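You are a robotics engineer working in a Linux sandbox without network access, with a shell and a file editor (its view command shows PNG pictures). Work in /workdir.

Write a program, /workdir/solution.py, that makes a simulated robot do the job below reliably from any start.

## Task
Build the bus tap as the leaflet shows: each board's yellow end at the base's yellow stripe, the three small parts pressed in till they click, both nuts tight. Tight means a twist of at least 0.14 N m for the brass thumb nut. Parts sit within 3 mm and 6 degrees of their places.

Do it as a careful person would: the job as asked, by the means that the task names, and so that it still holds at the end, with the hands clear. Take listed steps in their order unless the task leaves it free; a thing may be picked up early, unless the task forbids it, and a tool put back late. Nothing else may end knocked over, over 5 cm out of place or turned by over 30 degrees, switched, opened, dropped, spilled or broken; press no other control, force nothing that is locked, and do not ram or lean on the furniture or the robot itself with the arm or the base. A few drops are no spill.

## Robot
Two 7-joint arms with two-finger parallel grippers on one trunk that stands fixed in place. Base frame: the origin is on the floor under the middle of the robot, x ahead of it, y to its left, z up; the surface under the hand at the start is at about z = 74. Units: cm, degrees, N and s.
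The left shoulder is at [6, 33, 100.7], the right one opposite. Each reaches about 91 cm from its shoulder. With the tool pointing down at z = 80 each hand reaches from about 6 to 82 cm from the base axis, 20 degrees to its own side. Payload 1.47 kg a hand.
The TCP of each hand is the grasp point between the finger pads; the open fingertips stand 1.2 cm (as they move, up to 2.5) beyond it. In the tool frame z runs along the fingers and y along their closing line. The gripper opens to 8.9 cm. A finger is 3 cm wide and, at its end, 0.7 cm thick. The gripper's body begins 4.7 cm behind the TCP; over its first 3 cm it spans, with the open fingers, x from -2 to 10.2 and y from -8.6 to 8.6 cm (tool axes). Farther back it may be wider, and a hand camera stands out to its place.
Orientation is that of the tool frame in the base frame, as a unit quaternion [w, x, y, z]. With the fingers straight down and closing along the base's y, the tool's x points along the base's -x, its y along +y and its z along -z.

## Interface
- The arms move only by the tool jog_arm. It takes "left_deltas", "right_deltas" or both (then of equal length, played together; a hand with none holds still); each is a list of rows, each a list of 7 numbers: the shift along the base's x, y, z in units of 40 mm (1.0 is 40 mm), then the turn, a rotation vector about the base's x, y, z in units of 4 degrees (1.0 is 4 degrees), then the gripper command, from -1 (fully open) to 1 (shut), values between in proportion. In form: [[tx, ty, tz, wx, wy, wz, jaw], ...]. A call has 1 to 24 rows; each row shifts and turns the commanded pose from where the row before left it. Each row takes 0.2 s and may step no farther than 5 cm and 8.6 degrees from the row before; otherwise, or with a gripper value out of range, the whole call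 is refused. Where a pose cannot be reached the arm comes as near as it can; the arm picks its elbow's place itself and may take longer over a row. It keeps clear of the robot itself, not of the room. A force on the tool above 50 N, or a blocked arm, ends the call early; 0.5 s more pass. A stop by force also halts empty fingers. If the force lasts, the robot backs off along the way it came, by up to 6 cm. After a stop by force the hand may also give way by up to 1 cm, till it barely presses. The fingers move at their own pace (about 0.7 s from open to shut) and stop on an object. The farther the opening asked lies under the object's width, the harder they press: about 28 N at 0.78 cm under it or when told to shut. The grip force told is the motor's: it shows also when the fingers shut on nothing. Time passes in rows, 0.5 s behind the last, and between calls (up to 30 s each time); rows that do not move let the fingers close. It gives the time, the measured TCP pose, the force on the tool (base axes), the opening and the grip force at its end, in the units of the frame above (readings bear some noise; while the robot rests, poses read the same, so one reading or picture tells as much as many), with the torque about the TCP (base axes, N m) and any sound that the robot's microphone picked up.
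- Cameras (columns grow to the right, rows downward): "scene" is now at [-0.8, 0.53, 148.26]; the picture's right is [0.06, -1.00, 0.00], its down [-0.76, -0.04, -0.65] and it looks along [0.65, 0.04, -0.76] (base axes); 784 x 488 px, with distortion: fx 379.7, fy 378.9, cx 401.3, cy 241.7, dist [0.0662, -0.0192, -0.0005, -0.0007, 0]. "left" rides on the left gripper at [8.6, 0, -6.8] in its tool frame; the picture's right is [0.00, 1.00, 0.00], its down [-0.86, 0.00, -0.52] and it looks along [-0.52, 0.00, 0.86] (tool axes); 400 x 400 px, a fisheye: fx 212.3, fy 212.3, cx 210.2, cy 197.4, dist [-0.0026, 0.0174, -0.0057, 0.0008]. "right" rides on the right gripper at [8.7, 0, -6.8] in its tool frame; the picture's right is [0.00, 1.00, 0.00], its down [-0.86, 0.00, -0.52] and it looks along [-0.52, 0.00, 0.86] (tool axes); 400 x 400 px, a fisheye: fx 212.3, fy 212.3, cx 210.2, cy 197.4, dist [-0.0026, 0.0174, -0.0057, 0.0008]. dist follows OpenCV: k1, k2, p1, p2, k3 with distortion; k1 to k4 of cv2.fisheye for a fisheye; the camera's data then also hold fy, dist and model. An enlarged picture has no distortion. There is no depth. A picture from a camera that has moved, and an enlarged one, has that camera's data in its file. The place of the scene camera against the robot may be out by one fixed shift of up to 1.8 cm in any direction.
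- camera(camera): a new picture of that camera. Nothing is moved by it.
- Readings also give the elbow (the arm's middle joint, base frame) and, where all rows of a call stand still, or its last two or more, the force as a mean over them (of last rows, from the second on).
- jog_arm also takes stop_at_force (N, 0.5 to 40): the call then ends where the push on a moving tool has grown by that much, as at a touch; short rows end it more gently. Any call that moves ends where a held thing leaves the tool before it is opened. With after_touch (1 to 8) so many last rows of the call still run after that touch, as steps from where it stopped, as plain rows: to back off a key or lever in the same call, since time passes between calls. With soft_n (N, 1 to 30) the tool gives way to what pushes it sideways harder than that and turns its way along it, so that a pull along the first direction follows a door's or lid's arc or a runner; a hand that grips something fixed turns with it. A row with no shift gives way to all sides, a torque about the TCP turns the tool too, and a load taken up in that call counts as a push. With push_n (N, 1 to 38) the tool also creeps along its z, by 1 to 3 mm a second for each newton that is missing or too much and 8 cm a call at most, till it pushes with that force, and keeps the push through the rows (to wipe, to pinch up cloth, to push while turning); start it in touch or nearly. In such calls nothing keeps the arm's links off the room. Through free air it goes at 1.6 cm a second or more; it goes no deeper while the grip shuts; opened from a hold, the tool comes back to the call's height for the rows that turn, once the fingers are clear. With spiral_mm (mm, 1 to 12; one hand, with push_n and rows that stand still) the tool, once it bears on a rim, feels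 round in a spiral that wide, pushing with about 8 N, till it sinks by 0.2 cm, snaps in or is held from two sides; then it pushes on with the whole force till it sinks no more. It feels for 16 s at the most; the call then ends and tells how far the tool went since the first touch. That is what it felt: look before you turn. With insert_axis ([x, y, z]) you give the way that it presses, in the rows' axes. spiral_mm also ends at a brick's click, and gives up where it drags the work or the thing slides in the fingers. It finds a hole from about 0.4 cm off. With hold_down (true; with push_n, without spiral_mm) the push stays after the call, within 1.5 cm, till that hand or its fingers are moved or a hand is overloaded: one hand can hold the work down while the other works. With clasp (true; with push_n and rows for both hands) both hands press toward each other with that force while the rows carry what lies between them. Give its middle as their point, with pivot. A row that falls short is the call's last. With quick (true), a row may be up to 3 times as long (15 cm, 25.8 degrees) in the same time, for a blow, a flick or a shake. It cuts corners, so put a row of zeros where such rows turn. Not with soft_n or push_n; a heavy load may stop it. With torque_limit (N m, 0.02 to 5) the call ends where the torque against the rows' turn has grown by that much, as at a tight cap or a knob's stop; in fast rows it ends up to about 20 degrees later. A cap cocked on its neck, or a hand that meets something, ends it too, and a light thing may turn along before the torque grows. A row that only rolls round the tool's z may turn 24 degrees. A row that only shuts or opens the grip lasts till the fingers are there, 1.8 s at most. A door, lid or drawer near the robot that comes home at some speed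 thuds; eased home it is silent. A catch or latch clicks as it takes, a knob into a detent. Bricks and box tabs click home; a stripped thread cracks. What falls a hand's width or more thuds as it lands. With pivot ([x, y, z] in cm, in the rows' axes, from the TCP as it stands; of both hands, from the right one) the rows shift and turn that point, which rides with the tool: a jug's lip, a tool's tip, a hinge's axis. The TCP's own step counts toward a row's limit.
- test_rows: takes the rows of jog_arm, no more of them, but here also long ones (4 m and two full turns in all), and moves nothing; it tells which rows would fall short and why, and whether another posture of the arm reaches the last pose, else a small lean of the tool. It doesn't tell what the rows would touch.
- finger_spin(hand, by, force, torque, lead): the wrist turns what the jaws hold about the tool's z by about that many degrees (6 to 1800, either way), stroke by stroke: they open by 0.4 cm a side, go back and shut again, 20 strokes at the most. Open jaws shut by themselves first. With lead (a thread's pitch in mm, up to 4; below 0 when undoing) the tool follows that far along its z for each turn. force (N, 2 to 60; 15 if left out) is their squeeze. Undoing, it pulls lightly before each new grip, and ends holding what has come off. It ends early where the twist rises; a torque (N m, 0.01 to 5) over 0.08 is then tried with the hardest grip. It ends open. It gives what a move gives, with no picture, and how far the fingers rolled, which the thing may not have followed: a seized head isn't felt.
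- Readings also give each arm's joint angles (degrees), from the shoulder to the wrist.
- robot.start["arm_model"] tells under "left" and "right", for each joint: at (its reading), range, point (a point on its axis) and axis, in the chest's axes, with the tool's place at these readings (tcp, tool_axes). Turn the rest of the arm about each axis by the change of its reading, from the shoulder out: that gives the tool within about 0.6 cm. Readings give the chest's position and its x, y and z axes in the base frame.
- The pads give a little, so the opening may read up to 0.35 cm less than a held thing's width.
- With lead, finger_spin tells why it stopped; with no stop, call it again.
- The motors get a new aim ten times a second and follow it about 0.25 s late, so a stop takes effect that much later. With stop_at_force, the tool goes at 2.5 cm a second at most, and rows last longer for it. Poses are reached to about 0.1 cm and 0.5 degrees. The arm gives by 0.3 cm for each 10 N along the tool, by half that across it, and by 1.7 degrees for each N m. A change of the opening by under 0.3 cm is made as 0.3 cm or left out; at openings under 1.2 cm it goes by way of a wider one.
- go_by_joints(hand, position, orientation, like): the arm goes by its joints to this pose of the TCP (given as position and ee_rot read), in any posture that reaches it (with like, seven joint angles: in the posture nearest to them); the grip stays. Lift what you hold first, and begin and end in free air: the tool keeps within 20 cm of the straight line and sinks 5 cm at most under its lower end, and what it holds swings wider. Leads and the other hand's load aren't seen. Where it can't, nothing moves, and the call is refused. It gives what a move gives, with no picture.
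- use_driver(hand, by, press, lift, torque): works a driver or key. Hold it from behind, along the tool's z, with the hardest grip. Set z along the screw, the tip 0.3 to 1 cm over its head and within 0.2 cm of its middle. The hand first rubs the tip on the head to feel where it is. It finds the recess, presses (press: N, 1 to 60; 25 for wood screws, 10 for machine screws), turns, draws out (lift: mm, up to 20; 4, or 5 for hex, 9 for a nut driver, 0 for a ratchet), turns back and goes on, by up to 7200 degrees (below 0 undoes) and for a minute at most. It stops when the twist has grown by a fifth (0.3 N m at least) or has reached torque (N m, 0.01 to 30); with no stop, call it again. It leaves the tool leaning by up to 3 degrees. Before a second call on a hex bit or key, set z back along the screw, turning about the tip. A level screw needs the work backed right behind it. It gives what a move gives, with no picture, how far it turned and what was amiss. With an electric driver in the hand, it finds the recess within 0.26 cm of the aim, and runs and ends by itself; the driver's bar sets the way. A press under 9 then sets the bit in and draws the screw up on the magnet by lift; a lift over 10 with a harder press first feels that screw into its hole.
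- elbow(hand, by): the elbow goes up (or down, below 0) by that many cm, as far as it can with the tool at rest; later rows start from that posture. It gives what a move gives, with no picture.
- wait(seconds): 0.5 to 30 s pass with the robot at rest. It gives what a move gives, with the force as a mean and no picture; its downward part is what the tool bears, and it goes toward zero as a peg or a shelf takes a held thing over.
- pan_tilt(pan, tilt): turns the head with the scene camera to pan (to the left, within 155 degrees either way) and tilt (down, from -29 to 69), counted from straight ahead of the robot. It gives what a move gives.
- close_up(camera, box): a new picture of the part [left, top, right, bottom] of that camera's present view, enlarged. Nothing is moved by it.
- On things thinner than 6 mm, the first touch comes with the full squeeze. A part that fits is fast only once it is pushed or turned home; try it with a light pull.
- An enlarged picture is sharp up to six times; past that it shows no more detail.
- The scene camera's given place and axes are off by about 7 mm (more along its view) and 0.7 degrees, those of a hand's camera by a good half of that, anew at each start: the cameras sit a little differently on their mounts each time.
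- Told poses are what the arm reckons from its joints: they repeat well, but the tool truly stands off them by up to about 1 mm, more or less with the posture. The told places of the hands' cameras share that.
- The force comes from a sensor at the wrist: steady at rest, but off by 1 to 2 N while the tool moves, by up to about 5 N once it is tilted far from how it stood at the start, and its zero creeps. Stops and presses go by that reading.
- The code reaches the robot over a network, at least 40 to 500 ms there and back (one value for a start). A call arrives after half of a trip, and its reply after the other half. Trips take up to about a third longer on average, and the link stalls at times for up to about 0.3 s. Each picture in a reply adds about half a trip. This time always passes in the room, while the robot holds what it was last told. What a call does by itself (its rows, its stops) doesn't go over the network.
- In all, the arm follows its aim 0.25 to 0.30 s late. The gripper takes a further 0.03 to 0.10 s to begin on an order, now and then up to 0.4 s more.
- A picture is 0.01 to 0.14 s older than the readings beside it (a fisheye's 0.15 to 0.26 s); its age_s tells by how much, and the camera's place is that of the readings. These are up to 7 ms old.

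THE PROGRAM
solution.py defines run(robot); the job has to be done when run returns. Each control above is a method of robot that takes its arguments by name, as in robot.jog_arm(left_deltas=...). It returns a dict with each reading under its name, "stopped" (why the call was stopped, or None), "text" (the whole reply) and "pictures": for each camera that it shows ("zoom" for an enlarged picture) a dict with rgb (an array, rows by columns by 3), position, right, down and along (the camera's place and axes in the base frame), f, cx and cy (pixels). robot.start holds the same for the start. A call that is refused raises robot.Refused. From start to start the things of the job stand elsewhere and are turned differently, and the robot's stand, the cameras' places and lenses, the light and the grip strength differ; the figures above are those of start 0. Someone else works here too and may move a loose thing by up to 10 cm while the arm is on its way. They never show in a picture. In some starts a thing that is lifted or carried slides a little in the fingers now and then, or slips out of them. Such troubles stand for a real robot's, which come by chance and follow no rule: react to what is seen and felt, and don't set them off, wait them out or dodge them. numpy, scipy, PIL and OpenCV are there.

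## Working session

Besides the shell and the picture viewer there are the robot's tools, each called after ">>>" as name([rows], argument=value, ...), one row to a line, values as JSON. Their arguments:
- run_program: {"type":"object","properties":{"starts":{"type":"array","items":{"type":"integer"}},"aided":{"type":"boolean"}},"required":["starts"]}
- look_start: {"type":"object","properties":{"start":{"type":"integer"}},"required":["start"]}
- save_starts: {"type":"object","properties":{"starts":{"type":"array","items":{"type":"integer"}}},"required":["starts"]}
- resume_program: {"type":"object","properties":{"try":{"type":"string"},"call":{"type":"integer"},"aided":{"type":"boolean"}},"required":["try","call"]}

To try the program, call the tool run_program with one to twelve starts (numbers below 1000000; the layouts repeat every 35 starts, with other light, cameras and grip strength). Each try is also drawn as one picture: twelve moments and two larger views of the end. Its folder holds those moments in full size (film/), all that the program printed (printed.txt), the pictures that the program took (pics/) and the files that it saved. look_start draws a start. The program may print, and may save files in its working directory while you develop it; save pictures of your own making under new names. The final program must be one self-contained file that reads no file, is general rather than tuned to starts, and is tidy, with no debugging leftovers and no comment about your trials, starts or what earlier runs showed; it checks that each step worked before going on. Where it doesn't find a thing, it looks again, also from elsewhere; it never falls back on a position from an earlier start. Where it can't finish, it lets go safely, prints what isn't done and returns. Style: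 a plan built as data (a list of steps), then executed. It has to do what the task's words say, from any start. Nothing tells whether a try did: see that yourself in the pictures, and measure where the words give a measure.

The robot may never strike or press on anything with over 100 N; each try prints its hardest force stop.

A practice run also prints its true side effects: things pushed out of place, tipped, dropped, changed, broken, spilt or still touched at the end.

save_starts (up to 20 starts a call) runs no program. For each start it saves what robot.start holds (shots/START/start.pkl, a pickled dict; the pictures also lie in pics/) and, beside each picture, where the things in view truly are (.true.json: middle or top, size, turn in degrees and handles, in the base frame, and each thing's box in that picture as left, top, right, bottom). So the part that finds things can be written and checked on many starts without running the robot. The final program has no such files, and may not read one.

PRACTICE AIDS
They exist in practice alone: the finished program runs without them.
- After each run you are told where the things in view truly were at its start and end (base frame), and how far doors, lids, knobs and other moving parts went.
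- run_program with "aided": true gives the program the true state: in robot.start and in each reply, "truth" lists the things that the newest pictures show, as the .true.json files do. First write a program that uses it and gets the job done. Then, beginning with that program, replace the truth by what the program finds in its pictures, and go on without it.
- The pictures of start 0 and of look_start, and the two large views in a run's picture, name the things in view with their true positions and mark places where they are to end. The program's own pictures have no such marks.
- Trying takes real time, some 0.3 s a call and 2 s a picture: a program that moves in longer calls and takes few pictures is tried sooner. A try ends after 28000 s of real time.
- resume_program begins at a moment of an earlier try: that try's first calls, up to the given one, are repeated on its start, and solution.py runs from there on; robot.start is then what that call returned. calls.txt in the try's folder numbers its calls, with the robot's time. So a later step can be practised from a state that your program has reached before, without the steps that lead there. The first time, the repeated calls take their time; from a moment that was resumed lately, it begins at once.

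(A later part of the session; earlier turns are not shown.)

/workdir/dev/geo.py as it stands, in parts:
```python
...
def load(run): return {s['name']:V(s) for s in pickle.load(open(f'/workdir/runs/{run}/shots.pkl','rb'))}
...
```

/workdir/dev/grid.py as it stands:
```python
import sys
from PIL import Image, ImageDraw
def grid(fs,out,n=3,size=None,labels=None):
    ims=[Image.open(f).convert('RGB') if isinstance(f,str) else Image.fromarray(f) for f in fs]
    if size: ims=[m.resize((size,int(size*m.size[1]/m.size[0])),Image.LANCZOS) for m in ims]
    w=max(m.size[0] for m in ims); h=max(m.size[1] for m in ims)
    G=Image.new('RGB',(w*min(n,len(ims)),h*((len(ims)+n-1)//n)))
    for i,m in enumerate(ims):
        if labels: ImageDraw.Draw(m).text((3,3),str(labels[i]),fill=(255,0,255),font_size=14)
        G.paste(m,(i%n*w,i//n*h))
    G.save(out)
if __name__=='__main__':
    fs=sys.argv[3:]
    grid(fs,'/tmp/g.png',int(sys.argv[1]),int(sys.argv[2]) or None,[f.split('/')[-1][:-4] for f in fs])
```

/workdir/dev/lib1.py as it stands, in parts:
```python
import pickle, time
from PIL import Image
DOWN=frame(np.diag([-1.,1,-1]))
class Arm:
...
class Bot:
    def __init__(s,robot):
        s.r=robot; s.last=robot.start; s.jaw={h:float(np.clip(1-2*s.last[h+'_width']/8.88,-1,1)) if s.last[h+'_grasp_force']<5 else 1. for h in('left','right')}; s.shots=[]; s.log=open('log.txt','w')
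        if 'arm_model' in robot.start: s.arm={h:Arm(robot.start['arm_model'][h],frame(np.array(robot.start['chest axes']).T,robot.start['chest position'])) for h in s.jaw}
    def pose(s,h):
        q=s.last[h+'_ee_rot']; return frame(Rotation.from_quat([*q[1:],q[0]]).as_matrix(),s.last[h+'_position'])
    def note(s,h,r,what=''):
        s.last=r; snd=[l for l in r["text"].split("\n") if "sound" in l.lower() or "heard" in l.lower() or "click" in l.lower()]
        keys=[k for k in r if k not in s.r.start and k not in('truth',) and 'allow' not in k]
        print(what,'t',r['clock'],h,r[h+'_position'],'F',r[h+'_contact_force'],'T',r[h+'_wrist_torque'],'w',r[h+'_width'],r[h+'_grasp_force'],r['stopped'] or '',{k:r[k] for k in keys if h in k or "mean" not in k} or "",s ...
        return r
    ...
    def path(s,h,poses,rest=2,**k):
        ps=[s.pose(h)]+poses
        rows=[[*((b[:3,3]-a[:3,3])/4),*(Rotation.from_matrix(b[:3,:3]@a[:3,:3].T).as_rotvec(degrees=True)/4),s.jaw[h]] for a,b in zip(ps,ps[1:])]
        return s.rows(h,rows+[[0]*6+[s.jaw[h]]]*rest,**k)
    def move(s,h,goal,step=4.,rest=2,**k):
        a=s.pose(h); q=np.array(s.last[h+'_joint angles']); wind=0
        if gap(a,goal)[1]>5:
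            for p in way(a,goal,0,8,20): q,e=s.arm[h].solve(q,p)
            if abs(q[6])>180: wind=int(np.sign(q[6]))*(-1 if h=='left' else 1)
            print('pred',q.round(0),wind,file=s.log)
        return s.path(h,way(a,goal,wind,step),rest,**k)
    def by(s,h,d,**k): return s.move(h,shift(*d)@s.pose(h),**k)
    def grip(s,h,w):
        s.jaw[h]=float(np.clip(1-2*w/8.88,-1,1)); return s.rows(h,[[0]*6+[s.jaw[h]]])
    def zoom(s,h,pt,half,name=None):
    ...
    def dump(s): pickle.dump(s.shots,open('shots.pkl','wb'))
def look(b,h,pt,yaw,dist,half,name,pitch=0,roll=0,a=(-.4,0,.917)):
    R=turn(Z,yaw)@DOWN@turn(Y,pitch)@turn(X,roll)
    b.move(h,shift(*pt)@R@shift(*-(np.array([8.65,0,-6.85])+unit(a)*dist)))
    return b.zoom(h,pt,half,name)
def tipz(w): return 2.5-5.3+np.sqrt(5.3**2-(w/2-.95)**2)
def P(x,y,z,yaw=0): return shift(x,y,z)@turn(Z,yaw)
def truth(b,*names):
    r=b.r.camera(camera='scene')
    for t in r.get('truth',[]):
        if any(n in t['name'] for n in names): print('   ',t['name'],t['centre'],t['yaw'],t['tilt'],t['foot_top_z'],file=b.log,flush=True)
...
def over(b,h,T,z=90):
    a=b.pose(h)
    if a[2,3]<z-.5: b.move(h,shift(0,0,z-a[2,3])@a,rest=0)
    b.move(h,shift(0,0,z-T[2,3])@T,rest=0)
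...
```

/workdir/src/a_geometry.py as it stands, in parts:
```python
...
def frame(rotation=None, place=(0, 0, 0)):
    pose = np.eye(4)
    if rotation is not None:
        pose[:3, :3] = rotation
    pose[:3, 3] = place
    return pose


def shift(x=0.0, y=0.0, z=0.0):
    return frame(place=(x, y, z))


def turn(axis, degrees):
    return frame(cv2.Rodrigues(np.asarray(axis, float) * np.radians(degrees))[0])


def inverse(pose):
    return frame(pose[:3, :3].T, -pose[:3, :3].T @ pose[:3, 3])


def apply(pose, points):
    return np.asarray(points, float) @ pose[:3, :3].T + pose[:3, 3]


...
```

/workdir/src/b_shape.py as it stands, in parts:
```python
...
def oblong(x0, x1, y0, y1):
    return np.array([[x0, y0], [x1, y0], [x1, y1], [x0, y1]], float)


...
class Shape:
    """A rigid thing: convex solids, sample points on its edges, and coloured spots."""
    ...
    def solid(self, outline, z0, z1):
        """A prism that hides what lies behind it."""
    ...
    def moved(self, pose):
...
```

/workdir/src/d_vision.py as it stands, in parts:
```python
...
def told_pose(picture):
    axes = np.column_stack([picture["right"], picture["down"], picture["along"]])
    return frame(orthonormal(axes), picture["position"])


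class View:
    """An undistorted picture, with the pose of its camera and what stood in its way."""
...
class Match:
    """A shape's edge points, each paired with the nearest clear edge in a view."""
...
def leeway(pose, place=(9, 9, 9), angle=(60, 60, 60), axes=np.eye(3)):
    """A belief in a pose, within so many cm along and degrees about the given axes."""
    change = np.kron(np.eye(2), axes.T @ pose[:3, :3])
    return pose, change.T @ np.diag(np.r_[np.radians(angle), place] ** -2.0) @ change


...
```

```bash
cd /workdir/runs/010_start1; cut -c1-260 log.txt | sed "s/'left joints allow[^]]*\]//"; python3 ../../dev/grid.py 4 330 a_held.png a_over.png a_down.png blue_held.png blue_over.png blue_down.png blue_after.png red_held.png red_over.png red_down.png red_after.png
```

```text
pred [  55.  -44.  -47.  126.  -30.   88. -116.] 0
 t 2.4 right [39.93, -40.01, 104.99] F [-0.1, 0.0, -0.1] T [0.0, -0.01, 0.0] w 8.87 0.0  {'right_mean force': [-0.23, -0.67, -0.07]} 
## black
 t 3.5 left [35.84, 15.69, 109.29] F [0.4, -0.1, 0.2] T [0.0, 0.07, -0.01] w 6.99 0.1  {'left_mean force': [0.42, -0.09, 0.03]} 
pred [ 37.  15. -30. 112.   9.  55.   2.] 0
 t 8.9 left [57.27, 24.73, 90.03] F [0.6, -0.4, 0.0] T [0.05, 0.07, -0.02] w 6.99 0.1   
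 t 10.3 left [57.16, 24.59, 79.92] F [0.8, -0.4, 0.8] T [0.06, 0.11, -0.03] w 6.99 0.0   
{'stop_at_force': 6} t 12.7 left [57.19, 24.53, 77.33] F [0.5, -0.4, 0.0] T [0.05, 0.07, 0.0] w 6.99 0.0  {'left_mean force': [0.6, -0.41, 0.04]} 
 t 14.6 left [57.24, 24.53, 77.37] F [0.4, -0.6, 0.4] T [0.1, 0.04, -0.01] w 5.6 28.2  {'left_mean force': [0.38, -0.46, 0.27]} 
 t 16.4 left [57.25, 24.58, 80.35] F [0.0, -0.2, -0.4] T [0.02, -0.01, -0.02] w 5.6 27.8  {'left_mean force': [0.02, -0.31, -0.14]} 
 t 18.2 left [57.18, 24.6, 90.0] F [0.1, -0.4, -0.7] T [0.05, 0.03, -0.03] w 5.6 27.9   
pred [ 42.  26.  -8.  93.   4.  61. -57.] 0
 t 21.4 left [54.02, -1.02, 90.02] F [0.1, 0.0, -0.4] T [0.0, 0.01, -0.01] w 5.6 27.9   
 t 23.1 left [53.93, -0.98, 84.64] F [0.3, -0.4, -0.1] T [0.06, 0.06, -0.01] w 5.6 27.7  {'left_mean force': [0.39, -0.53, -0.34]} 
{'stop_at_force': 5} t 27.8 left [53.98, -1.04, 77.58] F [-0.4, -1.8, 0.6] T [0.01, -0.01, 0.01] w 5.6 27.8 stopped in row 17 (left hand): the force on the tool changed by as much as was asked; the commanded pose now lies on the row's line, as far along as the
 t 31.2 left [53.98, -1.04, 77.59] F [0.1, -0.5, 0.4] T [0.04, 0.04, 0.0] w 5.6 27.9  {'left_mean force': [-0.01, -0.73, 0.31]} 
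 t 32.9 left [53.98, -1.04, 77.59] F [0.0, -0.8, 0.1] T [0.12, 0.01, -0.02] w 6.76 0.1  {'left_mean force': [0.07, -0.65, 0.14]} 
 t 34.7 left [53.99, -1.01, 87.59] F [0.1, -0.4, 0.4] T [0.04, 0.02, -0.01] w 6.76 0.0  {'left_mean force': [-0.08, -0.1, 0.54]} 
    bus tap base [54.0, -1.0, 78.2] -90.0 0 [74.2, 82.2]
    black interface board [54.0, -0.6, 76.3] -91.0 0 [75.8, 76.8]
pred [  25.  -30.  -28.  128.  -14.   80. -133.] 0
 t 38.7 left [39.93, 40.02, 104.92] F [0.2, -0.3, -0.1] T [0.03, 0.03, -0.01] w 6.76 0.1  {'left_mean force': [-0.18, 0.14, 0.08]} 
## blue
 t 40.2 right [39.95, -39.97, 105.0] F [-0.3, 0.2, -0.1] T [-0.04, -0.03, 0.0] w 3.36 0.1  {'right_mean force': [-0.24, 0.13, 0.0]} 
pred [ 58.  24. -43. 104.  19.  59.  10.] 0
 t 44.5 right [57.28, -13.66, 90.07] F [-0.3, 0.2, 0.0] T [-0.03, -0.05, 0.01] w 3.36 0.0   
 t 46.0 right [57.32, -13.61, 80.19] F [-0.4, 0.4, 0.1] T [-0.05, -0.05, 0.0] w 3.36 0.1   
{'stop_at_force': 6} t 48.4 right [57.31, -13.61, 77.62] F [-0.4, 0.1, 0.3] T [-0.02, -0.05, 0.0] w 3.36 0.1  {'right_mean force': [-0.25, 0.1, 0.25]} 
 t 49.9 right [57.31, -13.61, 77.62] F [-0.4, 0.0, 0.3] T [-0.02, -0.05, 0.0] w 0.0 22.1  {'right_mean force': [-0.29, 0.03, 0.27]} 
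 t 51.7 right [57.24, -13.65, 80.61] F [-0.2, 0.1, -0.1] T [-0.03, -0.02, 0.0] w 0.0 22.6  {'right_mean force': [-0.3, 0.05, 0.04]} 
 t 53.5 right [57.25, -13.7, 90.03] F [-0.3, 0.3, -0.1] T [-0.04, -0.03, 0.0] w 0.0 22.8   
pred [ 53.  27. -22.  94.  11.  61. -62.] 0
 t 56.7 right [54.02, 0.85, 89.96] F [-0.4, 0.0, 0.0] T [-0.02, -0.05, 0.0] w 0.0 22.7   
 t 58.5 right [53.94, 0.85, 80.55] F [-0.1, 0.0, 0.2] T [-0.01, -0.01, 0.01] w 0.0 22.5  {'right_mean force': [-0.09, 0.19, -0.14]} 
{'stop_at_force': 4} t 63.2 right [54.06, 0.81, 79.16] F [0.3, 0.3, 1.6] T [-0.04, -0.03, 0.01] w 0.0 21.9  {'right_mean force': [0.08, 0.23, 1.51]} 
 t 64.8 right [54.06, 0.82, 79.15] F [-1.2, -0.6, 4.6] T [-0.07, 0.0, 0.01] w 0.0 21.9  {'right_mean force': [-1.14, -0.55, 4.48]} 
 t 66.4 right [54.06, 0.82, 79.15] F [-1.9, -1.0, 6.3] T [-0.1, 0.04, 0.0] w 0.0 21.9  {'right_mean force': [-1.86, -1.0, 6.08]} 
 t 68.0 right [54.06, 0.82, 79.15] F [-0.8, -0.9, 6.9] T [-0.11, 0.02, 0.01] w 0.0 21.7  {'right_mean force': [-1.04, -0.94, 7.12]} 
 t 69.6 right [54.06, 0.82, 79.15] F [-1.8, -1.4, 8.7] T [-0.12, 0.0, 0.0] w 0.0 22.0  {'right_mean force': [-1.63, -1.36, 8.66]} 
 t 71.2 right [54.07, 0.82, 79.15] F [-2.5, -2.1, 10.7] T [-0.13, 0.05, 0.0] w 0.0 22.2  {'right_mean force': [-2.56, -1.94, 10.45]} 
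 t 72.8 right [54.07, 0.82, 79.15] F [-3.4, -2.4, 12.4] T [-0.18, 0.06, 0.0] w 0.0 22.5  {'right_mean force': [-3.35, -2.47, 12.2]} 
 t 74.4 right [54.07, 0.83, 79.14] F [-4.3, -3.2, 14.0] T [-0.16, 0.09, 0.0] w 0.0 21.6  {'right_mean force': [-4.21, -3.03, 13.93]} 
 t 76.0 right [54.08, 0.83, 79.14] F [-5.1, -3.7, 16.1] T [-0.2, 0.12, 0.01] w 0.0 21.1  {'right_mean force': [-5.06, -3.58, 15.7]} 
 t 77.6 right [54.08, 0.83, 79.14] F [-6.0, -4.1, 17.5] T [-0.23, 0.13, 0.01] w 0.0 21.8  {'right_mean force': [-5.83, -4.03, 17.25]} 
 t 79.2 right [54.09, 0.83, 79.14] F [-7.1, -4.7, 19.3] T [-0.25, 0.12, 0.01] w 0.0 22.3  {'right_mean force': [-6.71, -4.59, 19.01]} 
 t 82.0 right [54.04, 0.78, 79.15] F [-0.5, 0.1, 0.4] T [-0.03, -0.07, 0.01] w 3.19 0.0  {'right_mean force': [-0.38, 0.19, 0.74]} 
 t 83.6 right [54.01, 0.85, 86.11] F [-0.4, 0.2, 0.3] T [-0.04, -0.05, 0.0] w 3.19 0.2  {'right_mean force': [-0.42, -0.18, 0.61]} 
    bus tap base [54.0, -1.0, 78.2] -90.0 0 [74.2, 82.2]
    black interface board [54.1, -0.6, 76.3] -90.0 0 [75.8, 76.8]
    blue transceiver module [59.4, -17.8, 75.2] 160.0 90 [74.2, 76.2]
## red
 t 85.4 right [54.01, 0.86, 86.1] F [-0.3, 0.2, 0.2] T [-0.04, -0.04, 0.0] w 3.48 0.1  {'right_mean force': [-0.24, 0.13, 0.19]} 
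 t 86.4 right [54.0, 0.82, 89.9] F [-0.5, -0.1, -0.2] T [0.0, -0.04, 0.01] w 3.48 0.0   
pred [ 60.   5. -20. 123.   2.  52. -63.] 0
 t 88.1 right [42.01, -2.77, 90.08] F [-0.4, 0.3, 0.2] T [-0.05, -0.04, 0.01] w 3.48 0.3   
 t 89.5 right [42.19, -2.82, 79.91] F [-0.2, 0.1, -0.1] T [-0.03, -0.02, 0.01] w 3.48 0.1   
{'stop_at_force': 6} t 91.7 right [42.05, -2.83, 77.5] F [0.1, 0.2, 0.6] T [-0.03, 0.01, 0.01] w 3.48 0.1  {'right_mean force': [-0.21, 0.1, 0.42]} 
 t 93.2 right [42.05, -2.83, 77.5] F [-0.3, 0.1, 0.3] T [-0.03, -0.04, 0.01] w 2.0 28.2  {'right_mean force': [-0.21, 0.07, 0.43]} 
 t 95.0 right [42.07, -2.78, 80.48] F [-0.4, 0.0, 0.1] T [-0.01, -0.05, 0.0] w 2.0 27.6  {'right_mean force': [-0.41, 0.0, 0.28]} 
 t 96.8 right [42.03, -2.81, 90.01] F [-0.2, 0.5, -0.1] T [-0.08, -0.01, 0.0] w 2.0 27.9   
pred [ 52.  24. -23.  99.  10.  59. -64.] 0
 t 98.4 right [54.1, -2.66, 89.95] F [-0.4, 0.1, -0.1] T [-0.02, -0.04, 0.01] w 2.0 28.1   
 t 100.2 right [53.92, -2.61, 80.56] F [0.0, 0.2, 0.1] T [-0.04, 0.02, 0.0] w 2.0 27.9  {'right_mean force': [-0.17, 0.42, -0.18]} 
{'stop_at_force': 4} t 103.0 right [54.0, -2.57, 80.19] F [0.0, 0.1, 1.3] T [0.01, -0.01, -0.01] w 2.0 27.3 stopped in row 8 (right hand): the force on the tool changed by as much as was asked; the commanded pose now lies on the row's line, as far along as the
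 t 104.5 right [53.96, -2.58, 80.21] F [1.2, 0.1, 3.2] T [-0.01, -0.08, -0.01] w 2.0 27.6  {'right_mean force': [0.96, 0.13, 2.57]} 
 t 106.2 right [53.97, -2.58, 80.16] F [-0.1, -0.1, 4.1] T [-0.04, -0.04, -0.01] w 2.0 27.4  {'right_mean force': [-0.05, -0.2, 3.97]} 
 t 107.8 right [53.99, -2.55, 80.13] F [-1.3, -0.7, 6.6] T [-0.08, -0.01, -0.03] w 2.0 27.6  {'right_mean force': [-1.25, -0.86, 6.42]} 
 t 109.4 right [54.0, -2.55, 80.13] F [-2.3, -1.4, 8.6] T [-0.1, 0.03, -0.04] w 2.0 27.5  {'right_mean force': [-2.24, -1.45, 8.56]} 
 t 111.0 right [54.0, -2.54, 80.13] F [-2.3, -1.6, 8.5] T [-0.07, 0.02, -0.03] w 2.0 28.0  {'right_mean force': [-2.2, -1.45, 8.53]} 
 t 112.5 right [54.01, -2.54, 80.13] F [-2.9, -2.0, 10.2] T [-0.11, 0.06, -0.03] w 2.0 27.9  {'right_mean force': [-3.05, -1.94, 10.37]} 
 t 114.1 right [54.01, -2.55, 80.1] F [-2.2, -1.8, 11.1] T [-0.14, 0.01, -0.03] w 2.0 28.0  {'right_mean force': [-2.23, -1.98, 11.11]} 
 t 115.7 right [54.04, -2.55, 80.08] F [-3.4, -2.4, 13.1] T [-0.16, 0.03, -0.03] w 2.0 27.5  {'right_mean force': [-3.58, -2.53, 13.27]} 
 t 117.3 right [54.03, -2.57, 80.06] F [-4.2, -2.8, 14.8] T [-0.18, 0.03, -0.03] w 2.0 28.1  {'right_mean force': [-3.95, -2.89, 14.79]} 
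 t 118.9 right [54.04, -2.58, 80.04] F [-4.7, -3.4, 16.6] T [-0.2, 0.1, -0.03] w 2.0 27.9  {'right_mean force': [-4.76, -3.38, 16.51]} 
 t 121.9 right [53.99, -2.6, 80.16] F [-0.1, -0.2, 0.2] T [0.01, -0.01, 0.0] w 3.19 0.1  {'right_mean force': [-0.09, 0.06, 0.5]} 
 t 123.5 right [53.95, -2.6, 87.17] F [-0.4, 0.1, 0.2] T [-0.02, -0.05, 0.01] w 3.19 0.0  {'right_mean force': [-0.68, -0.25, 0.53]} 
    bus tap base [54.0, -1.0, 78.2] -90.0 0 [74.2, 82.2]
    black interface board [53.9, -0.6, 76.3] -90.0 0 [75.8, 76.8]
    red isolator module [54.0, -2.5, 77.8] -90.0 1 [76.8, 78.9]
```

View /tmp/g.png

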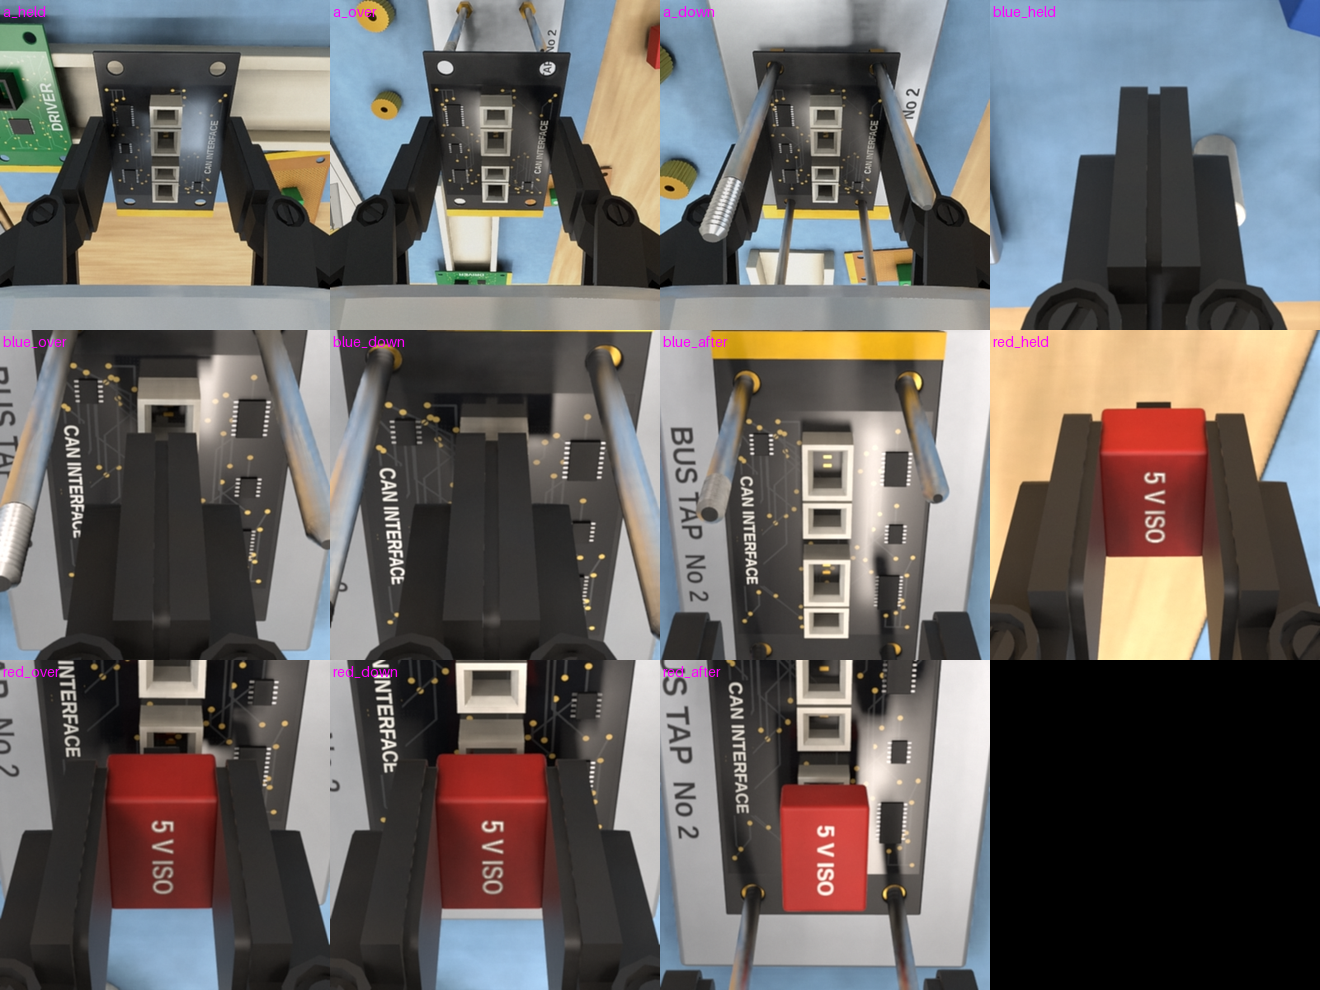

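```bash
cd /workdir; python3 dev/grid.py 4 330 runs/008_start1/red{0,1,2,3}.png runs/005_start0/blue{0,1,2}.png runs/005_start0/blackS0.png runs/005_start0/blackS1.png runs/005_start0/greenS0.png runs/005_start0/red{1,2}.png; ls runs/003_start0 runs/004_start0
```

```text
runs/003_start0:
base.png
boards.png
calls.txt
film
film.png
leaf.png
leaf1.png
leaf2.png
leaf3.png
leaf4.png
pics
printed.txt
small.png
solution.py

runs/004_start0:
black.png
brown.png
calls.txt
film
film.png
green.png
pics
printed.txt
shots.pkl
solution.py
```

View /tmp/g.png

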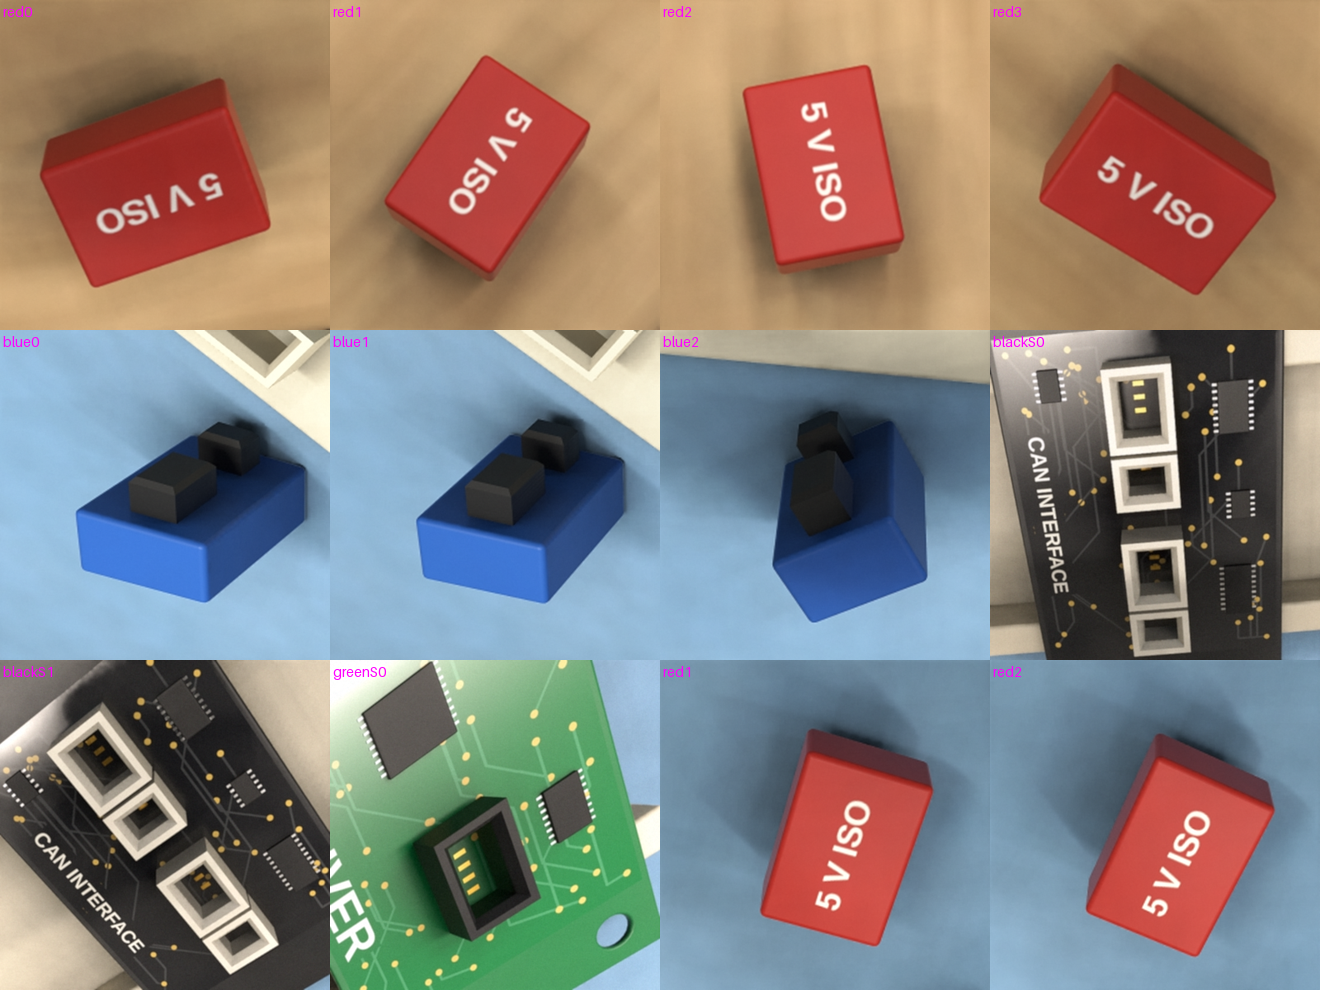

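```bash
cd /workdir; python3 dev/grid.py 2 660 runs/003_start0/leaf{1,2,3,4}.png
```

```text
(no output)
```

View /tmp/g.png

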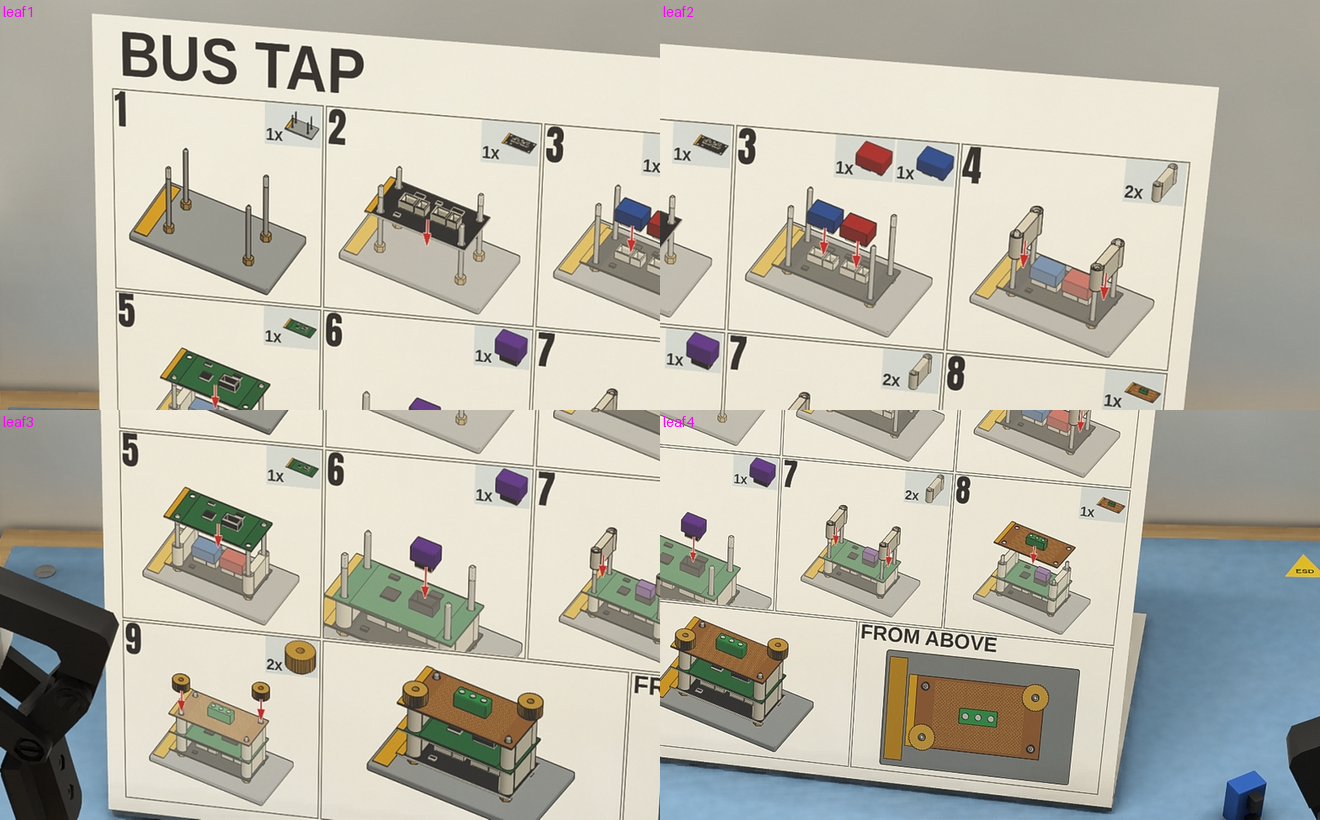

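```bash
cd /workdir; sed -n 52,62p runs/010_start1/calls.txt | cut -c1-150
python3 - <<'EOF'
import pickle
s=pickle.load(open('/workdir/shots/1/start.pkl','rb')); print(s.keys())
print(s['arm_model']['left'])
EOF
```

```text
52 91.7 s jog_arm
53 93.2 s jog_arm
54 95.0 s jog_arm
55 95.2 s close_up
56 96.8 s jog_arm
57 98.4 s jog_arm
58 100.2 s jog_arm
59 100.5 s close_up
60 103.0 s jog_arm
61 104.5 s jog_arm
62 106.2 s jog_arm
dict_keys(['stopped', 'text', 'clock', 'left_position', 'left_ee_rot', 'left_contact_force', 'left_wrist_torque', 'left_width', 'left_grasp_force', 'left_joint angles', 'left_elbow', 'right_position', 'right_ee_rot', 'right_contact_force', 'right_wrist_torque', 'right_width', 'right_grasp_force', 'right_joint angles', 'right_elbow', 'chest position', 'chest axes', 'head pan, tilt', 'pictures', 'arm_model'])
{'at': [61.44, -28.56, -23.37, 120.55, -10.95, 86.07, -138.59], 'range': [[-175.0, 175.0], [-116.0, 118.0], [-175.0, 175.0], [-3.0, 181.0], [-175.0, 175.0], [-95.0, 178.0], [-175.0, 175.0]], 'point': [[6.0, 33.0, 0.0], [6.0, 33.0, 0.0], [-0.7, 45.3, 25.74], [3.16, 42.58, 28.04], [30.15, 20.73, 33.28], [30.15, 20.73, 33.28], [35.85, 15.7, 23.58]], 'axis': [[0.0, 0.0, -1.0], [0.8783, 0.478, 0.0], [0.2285, -0.4199, -0.8784], [0.6397, 0.7448, -0.1896], [-0.7481, 0.66, 0.0686], [0.6616, 0.7499, -0.0002], [0.0001, 0.0001, 1.0]], 'slides': [False, False, False, False, False, False, False], 'tcp': [35.84, 15.7, 8.6], 'tool_axes': [[-1.0, 0.0001, 0.0001], [0.0001, 1.0, -0.0002], [-0.0001, -0.0001, -1.0]]}
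```

```bash
cd /workdir; python3 - <<'EOF'
import pickle
s=pickle.load(open('/workdir/shots/1/start.pkl','rb'))
t=open('dev/lib1.py').read()
t=t.replace("        if 'arm_model' in robot.start: s.arm={h:Arm(robot.start['arm_model'][h],","        if 1: s.arm={h:Arm(robot.start.get('arm_model',MODEL)[h],")
t=t.replace("import pickle, time\n","import pickle, time\nMODEL="+repr(s['arm_model'])+"\n")
t=t.replace("keys=[k for k in r if k not in s.r.start and k not in('truth',) and 'allow' not in k]","keys=[k for k in r if (k not in s.r.start or 'mean' in k) and k not in('truth',) and 'allow' not in k]")
t=t.replace("r['stopped'] or ''","(r['stopped'] or '')[:110]")
open('dev/lib1.py','w').write(t)
EOF
cat > /tmp/exp.py <<'EOF'
def run(robot):
    b=Bot(robot)
    B=P(54,-1,75.2,-90)
    b.move('right',P(50,-12,100,0)@DOWN)
    pt=apply(b.pose('right'),[0,0,2.6])
    b.move('left',P(45,25,105,160)@DOWN)
    look(b,'left',pt,270,19,2.6,'side',-60)
    b.move('left',P(45,25,105,160)@DOWN)
    b.move('left',shift(40,40,105)@turn(Z,45)@DOWN)
    h='right'
    for i,(yaw,p) in enumerate([(-20,0),(-110,-15),(-200,0),(-290,-15)]):
        look(b,h,[59.4,-17.8,75.2],yaw,24,2.6,f'blue{i}',p,a=(-.2,0,.98))
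    G=shift(0,0,tipz(2)-.05)@turn(Z,180)@DOWN; x=1.62; name='red'
    T=B@shift(x-.05,0,.6+.98+1.3)@G; over(b,h,T); b.move(h,T); b.move(h,T); b.zoom(h,apply(b.pose(h),[0,0,2.5]),3,name+'_over')
    r=b.by(h,[0,0,-1.5],stop_at_force=4,step=.1)
    for i in range(14):
        r=b.by(h,[0,0,-.15],rest=3)
        if r[h+'_contact_force'][2]>30: break
    b.zoom(h,apply(b.pose(h),[0,0,2.5]),3,name+'_down')
    b.grip(h,3.2); b.by(h,[0,0,8]); truth(b,'base','black',name); b.zoom(h,apply(B,[x,0,2]),4,name+'_after')
    b.dump()
EOF
cat src/a_geometry.py dev/lib1.py /tmp/exp.py > solution.py
```

```text
(no output)
```

>>> resume_program(try="010_start1", call=56, aided=true)

```text
start 1: the program ran to its end; ended at 165 s after 36 calls; force stops 0; side effects: none; picture: runs/011_start1/film.png
truly, at the start (base frame, cm): bus tap base middle [54.0, -1.0, 78.2], turned -90.0 degrees; black interface board middle [56.9, 24.6, 76.1], turned -1.0 degrees; green driver board middle [57.1, 33.4, 76.1], turned -1.0 degrees; brown perfboard middle [47.0, 14.7, 74.9], turned -172.0 degrees; white spacer bar middle [70.9, -26.9, 75.4], turned -30.0 degrees; white spacer bar middle [51.1, -20.9, 75.4], turned -44.0 degrees; white spacer bar middle [51.7, -13.6, 75.4], turned 43.0 degrees; white spacer bar middle [35.5, -24.3, 75.2], turned 36.0 degrees; blue transceiver module middle [57.3, -13.6, 75.2], turned 178.0 degrees; red isolator module middle [42.1, -2.8, 75.0], turned -79.0 degrees; purple resistor plug middle [57.7, -21.0, 74.8], turned 154.0 degrees; brass thumb nut middle [62.9, 2.7, 74.9], turned -33.0 degrees; brass thumb nut middle [61.9, -4.9, 74.9], turned -8.0 degrees; teal battery cell middle [53.3, -38.5, 78.1], turned -90.0 degrees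; teal battery cell middle [57.3, -38.5, 78.1], turned -90.0 degrees; teal battery cell middle [51.3, -43.3, 78.1], turned -90.0 degrees
truly, at the end (base frame, cm): bus tap base middle [54.0, -1.0, 78.2], turned -90.0 degrees; black interface board middle [54.1, -0.6, 76.3], turned -90.0 degrees; green driver board middle [57.1, 33.4, 76.1], turned -1.0 degrees; brown perfboard middle [47.0, 14.7, 74.9], turned -172.0 degrees; white spacer bar middle [70.9, -26.9, 75.4], turned -30.0 degrees; white spacer bar middle [51.1, -20.9, 75.4], turned -44.0 degrees; white spacer bar middle [51.7, -13.6, 75.4], turned 43.0 degrees; white spacer bar middle [35.5, -24.3, 75.2], turned 36.0 degrees; blue transceiver module middle [59.4, -17.8, 75.2], turned 160.0 degrees; red isolator module middle [54.3, -2.3, 77.8], turned 90.0 degrees; purple resistor plug middle [57.7, -21.0, 74.8], turned 154.0 degrees; brass thumb nut middle [62.9, 2.7, 74.9], turned -33.0 degrees; brass thumb nut middle [61.9, -4.9, 74.9], turned -8.0 degrees; module stand middle [64.8, -17.6, 74.8], turned -90.0 degrees; leaflet middle [79.4, -0.8, 87.5], turned -87.0 degrees; board rest middle [57.2, 24.6, 74.9], turned -91.0 degrees
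```

```bash
cd /workdir/runs/011_start1; tail -26 log.txt | cut -c1-200 ; python3 ../../dev/grid.py 4 330 side.png blue?.png red_over.png red_down.png red_after.png
```

```text
pred [ 77.  29. -68. 108.  30.  64.  18.] 0
 t 128.1 right [55.83, -16.46, 91.88] F [-0.2, 0.2, 0.3] T [-0.03, -0.02, 0.01] w 2.0 28.0  {'right_mean force': [-0.22, 0.19, 0.27]} 
pred [ 75.  39. -79. 107.  57.  70.  87.] 0
 t 132.2 right [59.19, -18.39, 92.28] F [-0.3, 0.2, -0.4] T [-0.03, -0.03, -0.01] w 2.0 27.5  {'right_mean force': [-0.17, 0.01, -0.44]} 
pred [ 86.  48. -73.  96.  47.  74.  93.] 0
 t 134.5 right [54.01, -2.63, 89.94] F [0.3, 0.0, 0.2] T [-0.02, 0.03, 0.0] w 2.0 28.0   
 t 136.2 right [53.93, -2.57, 80.54] F [-0.2, 0.0, 0.3] T [-0.01, -0.02, 0.0] w 2.0 27.9  {'right_mean force': [-0.17, 0.29, -0.24]} 
 t 137.6 right [54.07, -2.52, 80.54] F [-0.4, 0.1, 0.2] T [-0.03, -0.04, 0.0] w 2.0 27.8  {'right_mean force': [-0.29, 0.16, 0.14]} 
{'stop_at_force': 4} t 140.0 right [54.07, -2.49, 80.28] F [-0.3, 0.4, 0.6] T [-0.07, -0.05, 0.0] w 2.0 27.6 stopped in row 6 (right hand): the force on the tool changed by as much as was asked; the c
 t 141.7 right [54.08, -2.48, 80.28] F [-0.4, 0.1, 2.9] T [-0.03, -0.06, 0.0] w 2.0 27.5  {'right_mean force': [-0.6, 0.13, 2.75]} 
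 t 143.2 right [54.1, -2.48, 80.28] F [-2.4, -0.5, 6.5] T [-0.09, 0.01, -0.01] w 2.0 27.4  {'right_mean force': [-2.44, -0.48, 6.65]} 
 t 144.8 right [54.09, -2.48, 80.28] F [-1.2, -0.2, 7.6] T [-0.07, -0.02, 0.0] w 2.0 28.3  {'right_mean force': [-1.13, -0.11, 7.73]} 
 t 146.4 right [54.14, -2.49, 80.28] F [-2.8, -0.7, 11.2] T [-0.12, 0.04, -0.01] w 2.0 27.8  {'right_mean force': [-3.02, -0.75, 11.21]} 
 t 148.0 right [54.14, -2.49, 80.27] F [-3.8, -0.9, 12.9] T [-0.15, 0.06, -0.01] w 2.0 27.7  {'right_mean force': [-3.73, -0.98, 12.98]} 
 t 149.6 right [54.15, -2.49, 80.27] F [-5.6, -1.3, 16.6] T [-0.21, 0.11, -0.02] w 2.0 28.2  {'right_mean force': [-5.66, -1.55, 16.63]} 
 t 151.3 right [54.17, -2.48, 80.27] F [-6.6, -1.8, 18.6] T [-0.18, 0.13, -0.02] w 2.0 27.7  {'right_mean force': [-6.55, -1.8, 18.42]} 
 t 152.9 right [54.19, -2.46, 80.28] F [-7.5, -2.0, 21.6] T [-0.2, 0.17, -0.03] w 2.0 28.0  {'right_mean force': [-7.54, -2.05, 21.64]} 
 t 154.5 right [54.2, -2.45, 80.28] F [-7.0, -2.0, 23.0] T [-0.21, 0.19, -0.02] w 2.0 27.6  {'right_mean force': [-7.05, -2.02, 22.96]} 
 t 156.1 right [54.21, -2.45, 80.28] F [-8.8, -2.5, 26.5] T [-0.24, 0.23, -0.02] w 2.0 27.8  {'right_mean force': [-8.76, -2.6, 26.49]} 
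 t 157.8 right [54.22, -2.45, 80.28] F [-9.5, -2.7, 28.4] T [-0.27, 0.27, -0.01] w 2.0 28.0  {'right_mean force': [-9.56, -2.88, 28.38]} 
 t 159.4 right [54.27, -2.45, 80.25] F [-11.1, -3.3, 31.7] T [-0.23, 0.29, -0.02] w 2.0 28.1  {'right_mean force': [-11.01, -3.37, 31.83]} 
 t 162.1 right [54.33, -2.49, 80.27] F [-0.5, 0.0, 0.3] T [-0.01, -0.07, 0.0] w 3.19 0.2  {'right_mean force': [-0.6, 0.03, 0.46]} 
 t 163.7 right [54.0, -2.57, 86.43] F [-0.6, 0.3, 0.3] T [-0.06, -0.08, 0.0] w 3.19 0.1  {'right_mean force': [-0.87, 0.05, 0.72]} 
    bus tap base [54.0, -1.0, 78.2] -90.0 0 [74.2, 82.2]
    black interface board [54.1, -0.6, 76.3] -90.0 0 [75.8, 76.8]
    red isolator module [54.3, -2.3, 77.8] 90.0 0 [76.8, 78.8]
```

View /tmp/g.png

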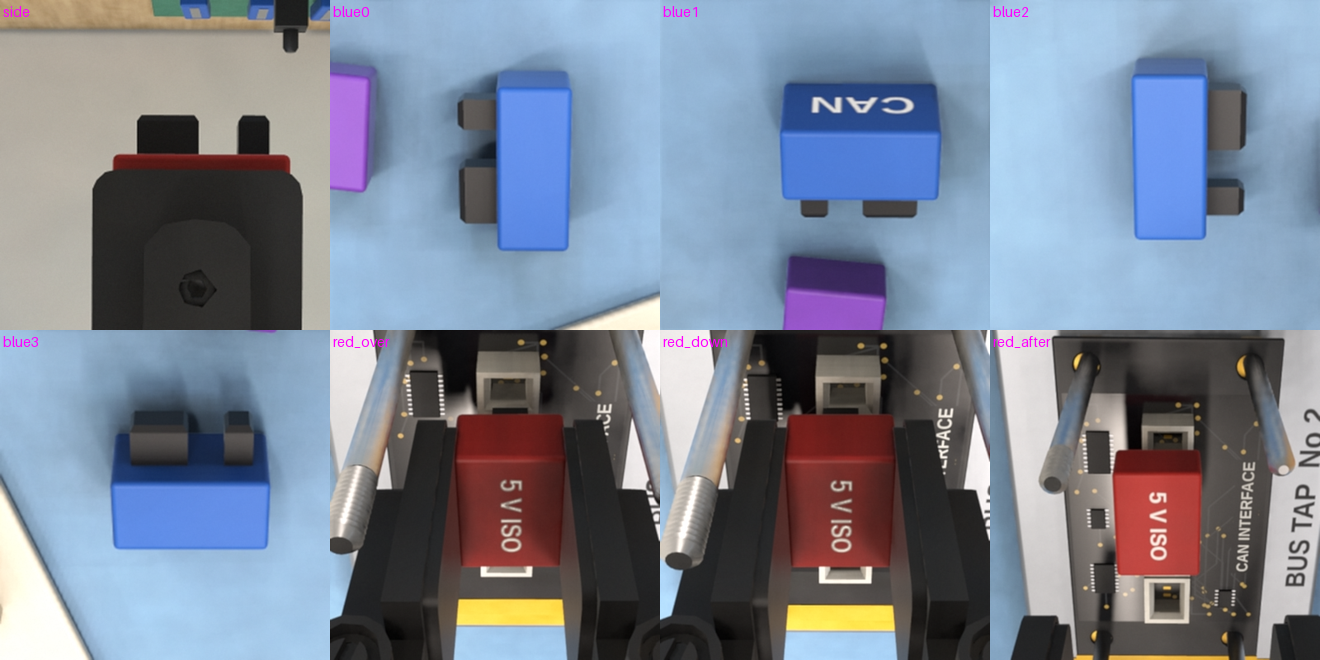

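```bash
cd /workdir; cat > dev/off.py <<'EOF'
import pickle,time,sys,glob
for f in sorted(glob.glob('/workdir/src/[a-d]_*.py')): exec(open(f).read())
sys.path.insert(0,'/workdir/dev'); from grid import grid
np.set_printoptions(precision=3,suppress=True,linewidth=160)
def load(run): return {s['name']:s for s in pickle.load(open(f'/workdir/runs/{run}/shots.pkl','rb'))}
def tipz(w): return 2.5-5.3+np.sqrt(5.3**2-(w/2-.95)**2)
def fing(w):
    s=Shape(); tip=tipz(w)
    for k in(-1,1):
        a,b=sorted([k*w/2,k*(w/2+.7)]); s.solid(oblong(-1.5,1.5,a,b),tip-3.9,tip)
        a,b=sorted([k*w/2,k*(w/2+1.4)]); s.solid(oblong(-1.1,1.1,a,b),-5,tip-.7)
    s.solid(oblong(-2,2,-5,5),-12,-4.7)
    return s
def tcp(s): return frame(s['tcp'][1],s['tcp'][0])
def V(s,corr=np.eye(4),extra=None):
    p=s['pic']; sc=fing(s['width']).moved(tcp(s))
    return View(p['rgb'],p['f'],(p['cx'],p['cy']),told_pose(p),corr,sc+extra if extra else sc)
def P(x,y,z,yaw=0): return shift(x,y,z)@turn(Z,yaw)
def show(p): return f"{p[:3,3]} {Rotation.from_matrix(p[:3,:3]).as_euler('ZYX',degrees=True).round(2)}"
def overlay(v,items,k=1.6):
    im=cv2.resize(v.rgb,None,fx=k,fy=k,interpolation=cv2.INTER_CUBIC)
    for sh,p in items:
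        m=Match(v,sh,p,3); px=m.found-m.offsets[:,None]*m.normals
        for a,o,w in zip(px,m.offsets,m.weights): cv2.circle(im,tuple((((a+.5)*k-.5)*8).round().astype(int)),8,(0,255,0) if w>0.1 and abs(o)<1.2 else (255,0,255),-1,cv2.LINE_AA,3)
    return im
DOWN=frame(np.diag([-1.,1,-1]))
EOF
cat > /tmp/t2.py <<'EOF'
exec(open('/workdir/dev/off.py').read())
ims=[]
for run,n,k in(('010_start1','red_over',0),('010_start1','red_down',0),('011_start1','red_over',180)):
    s=load(run)[n]; v=V(s)
    m=tcp(s)@inverse(shift(0,0,tipz(2)-.05)@turn(Z,k if 0 else 0)@DOWN)
    m=fit(RED.shape,m,[v],leeway(m,(.3,.3,.3),(2,2,2)),.4)
    ims.append(overlay(v,[(RED.shape,m)]))
    v=V(s,extra=RED.shape.moved(m)); b=P(54,-.95,75.8,-90)
    b=fit(BLACK.shape,b,[v],leeway(b,(.3,.3,.3),(1,1,1)),.4)
    ims.append(overlay(v,[(BLACK.shape,b)]))
    print(show(m),show(b),show(inverse(b)@m))
grid(ims[:4],'/tmp/g.png',2)
EOF
python3 /tmp/t2.py
```

```text
[53.918 -2.513 78.143] [-90.07   2.89  -0.6 ] [54.083 -1.122 75.771] [-90.54   0.15  -0.33] [ 1.386 -0.166  2.375] [ 0.48  2.73 -0.27]
[54.112 -2.493 77.63 ] [-90.42   2.78  -0.58] [54.002 -1.039 75.756] [-90.23   0.05  -0.35] [1.452 0.105 1.875] [-0.18  2.74 -0.23]
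[54.205 -2.45  77.994] [90.27  0.46  0.65] [54.21  -0.844 75.549] [-91.72   1.04   0.96] [1.56  0.085 2.472] [-177.99    1.47    1.65]
```

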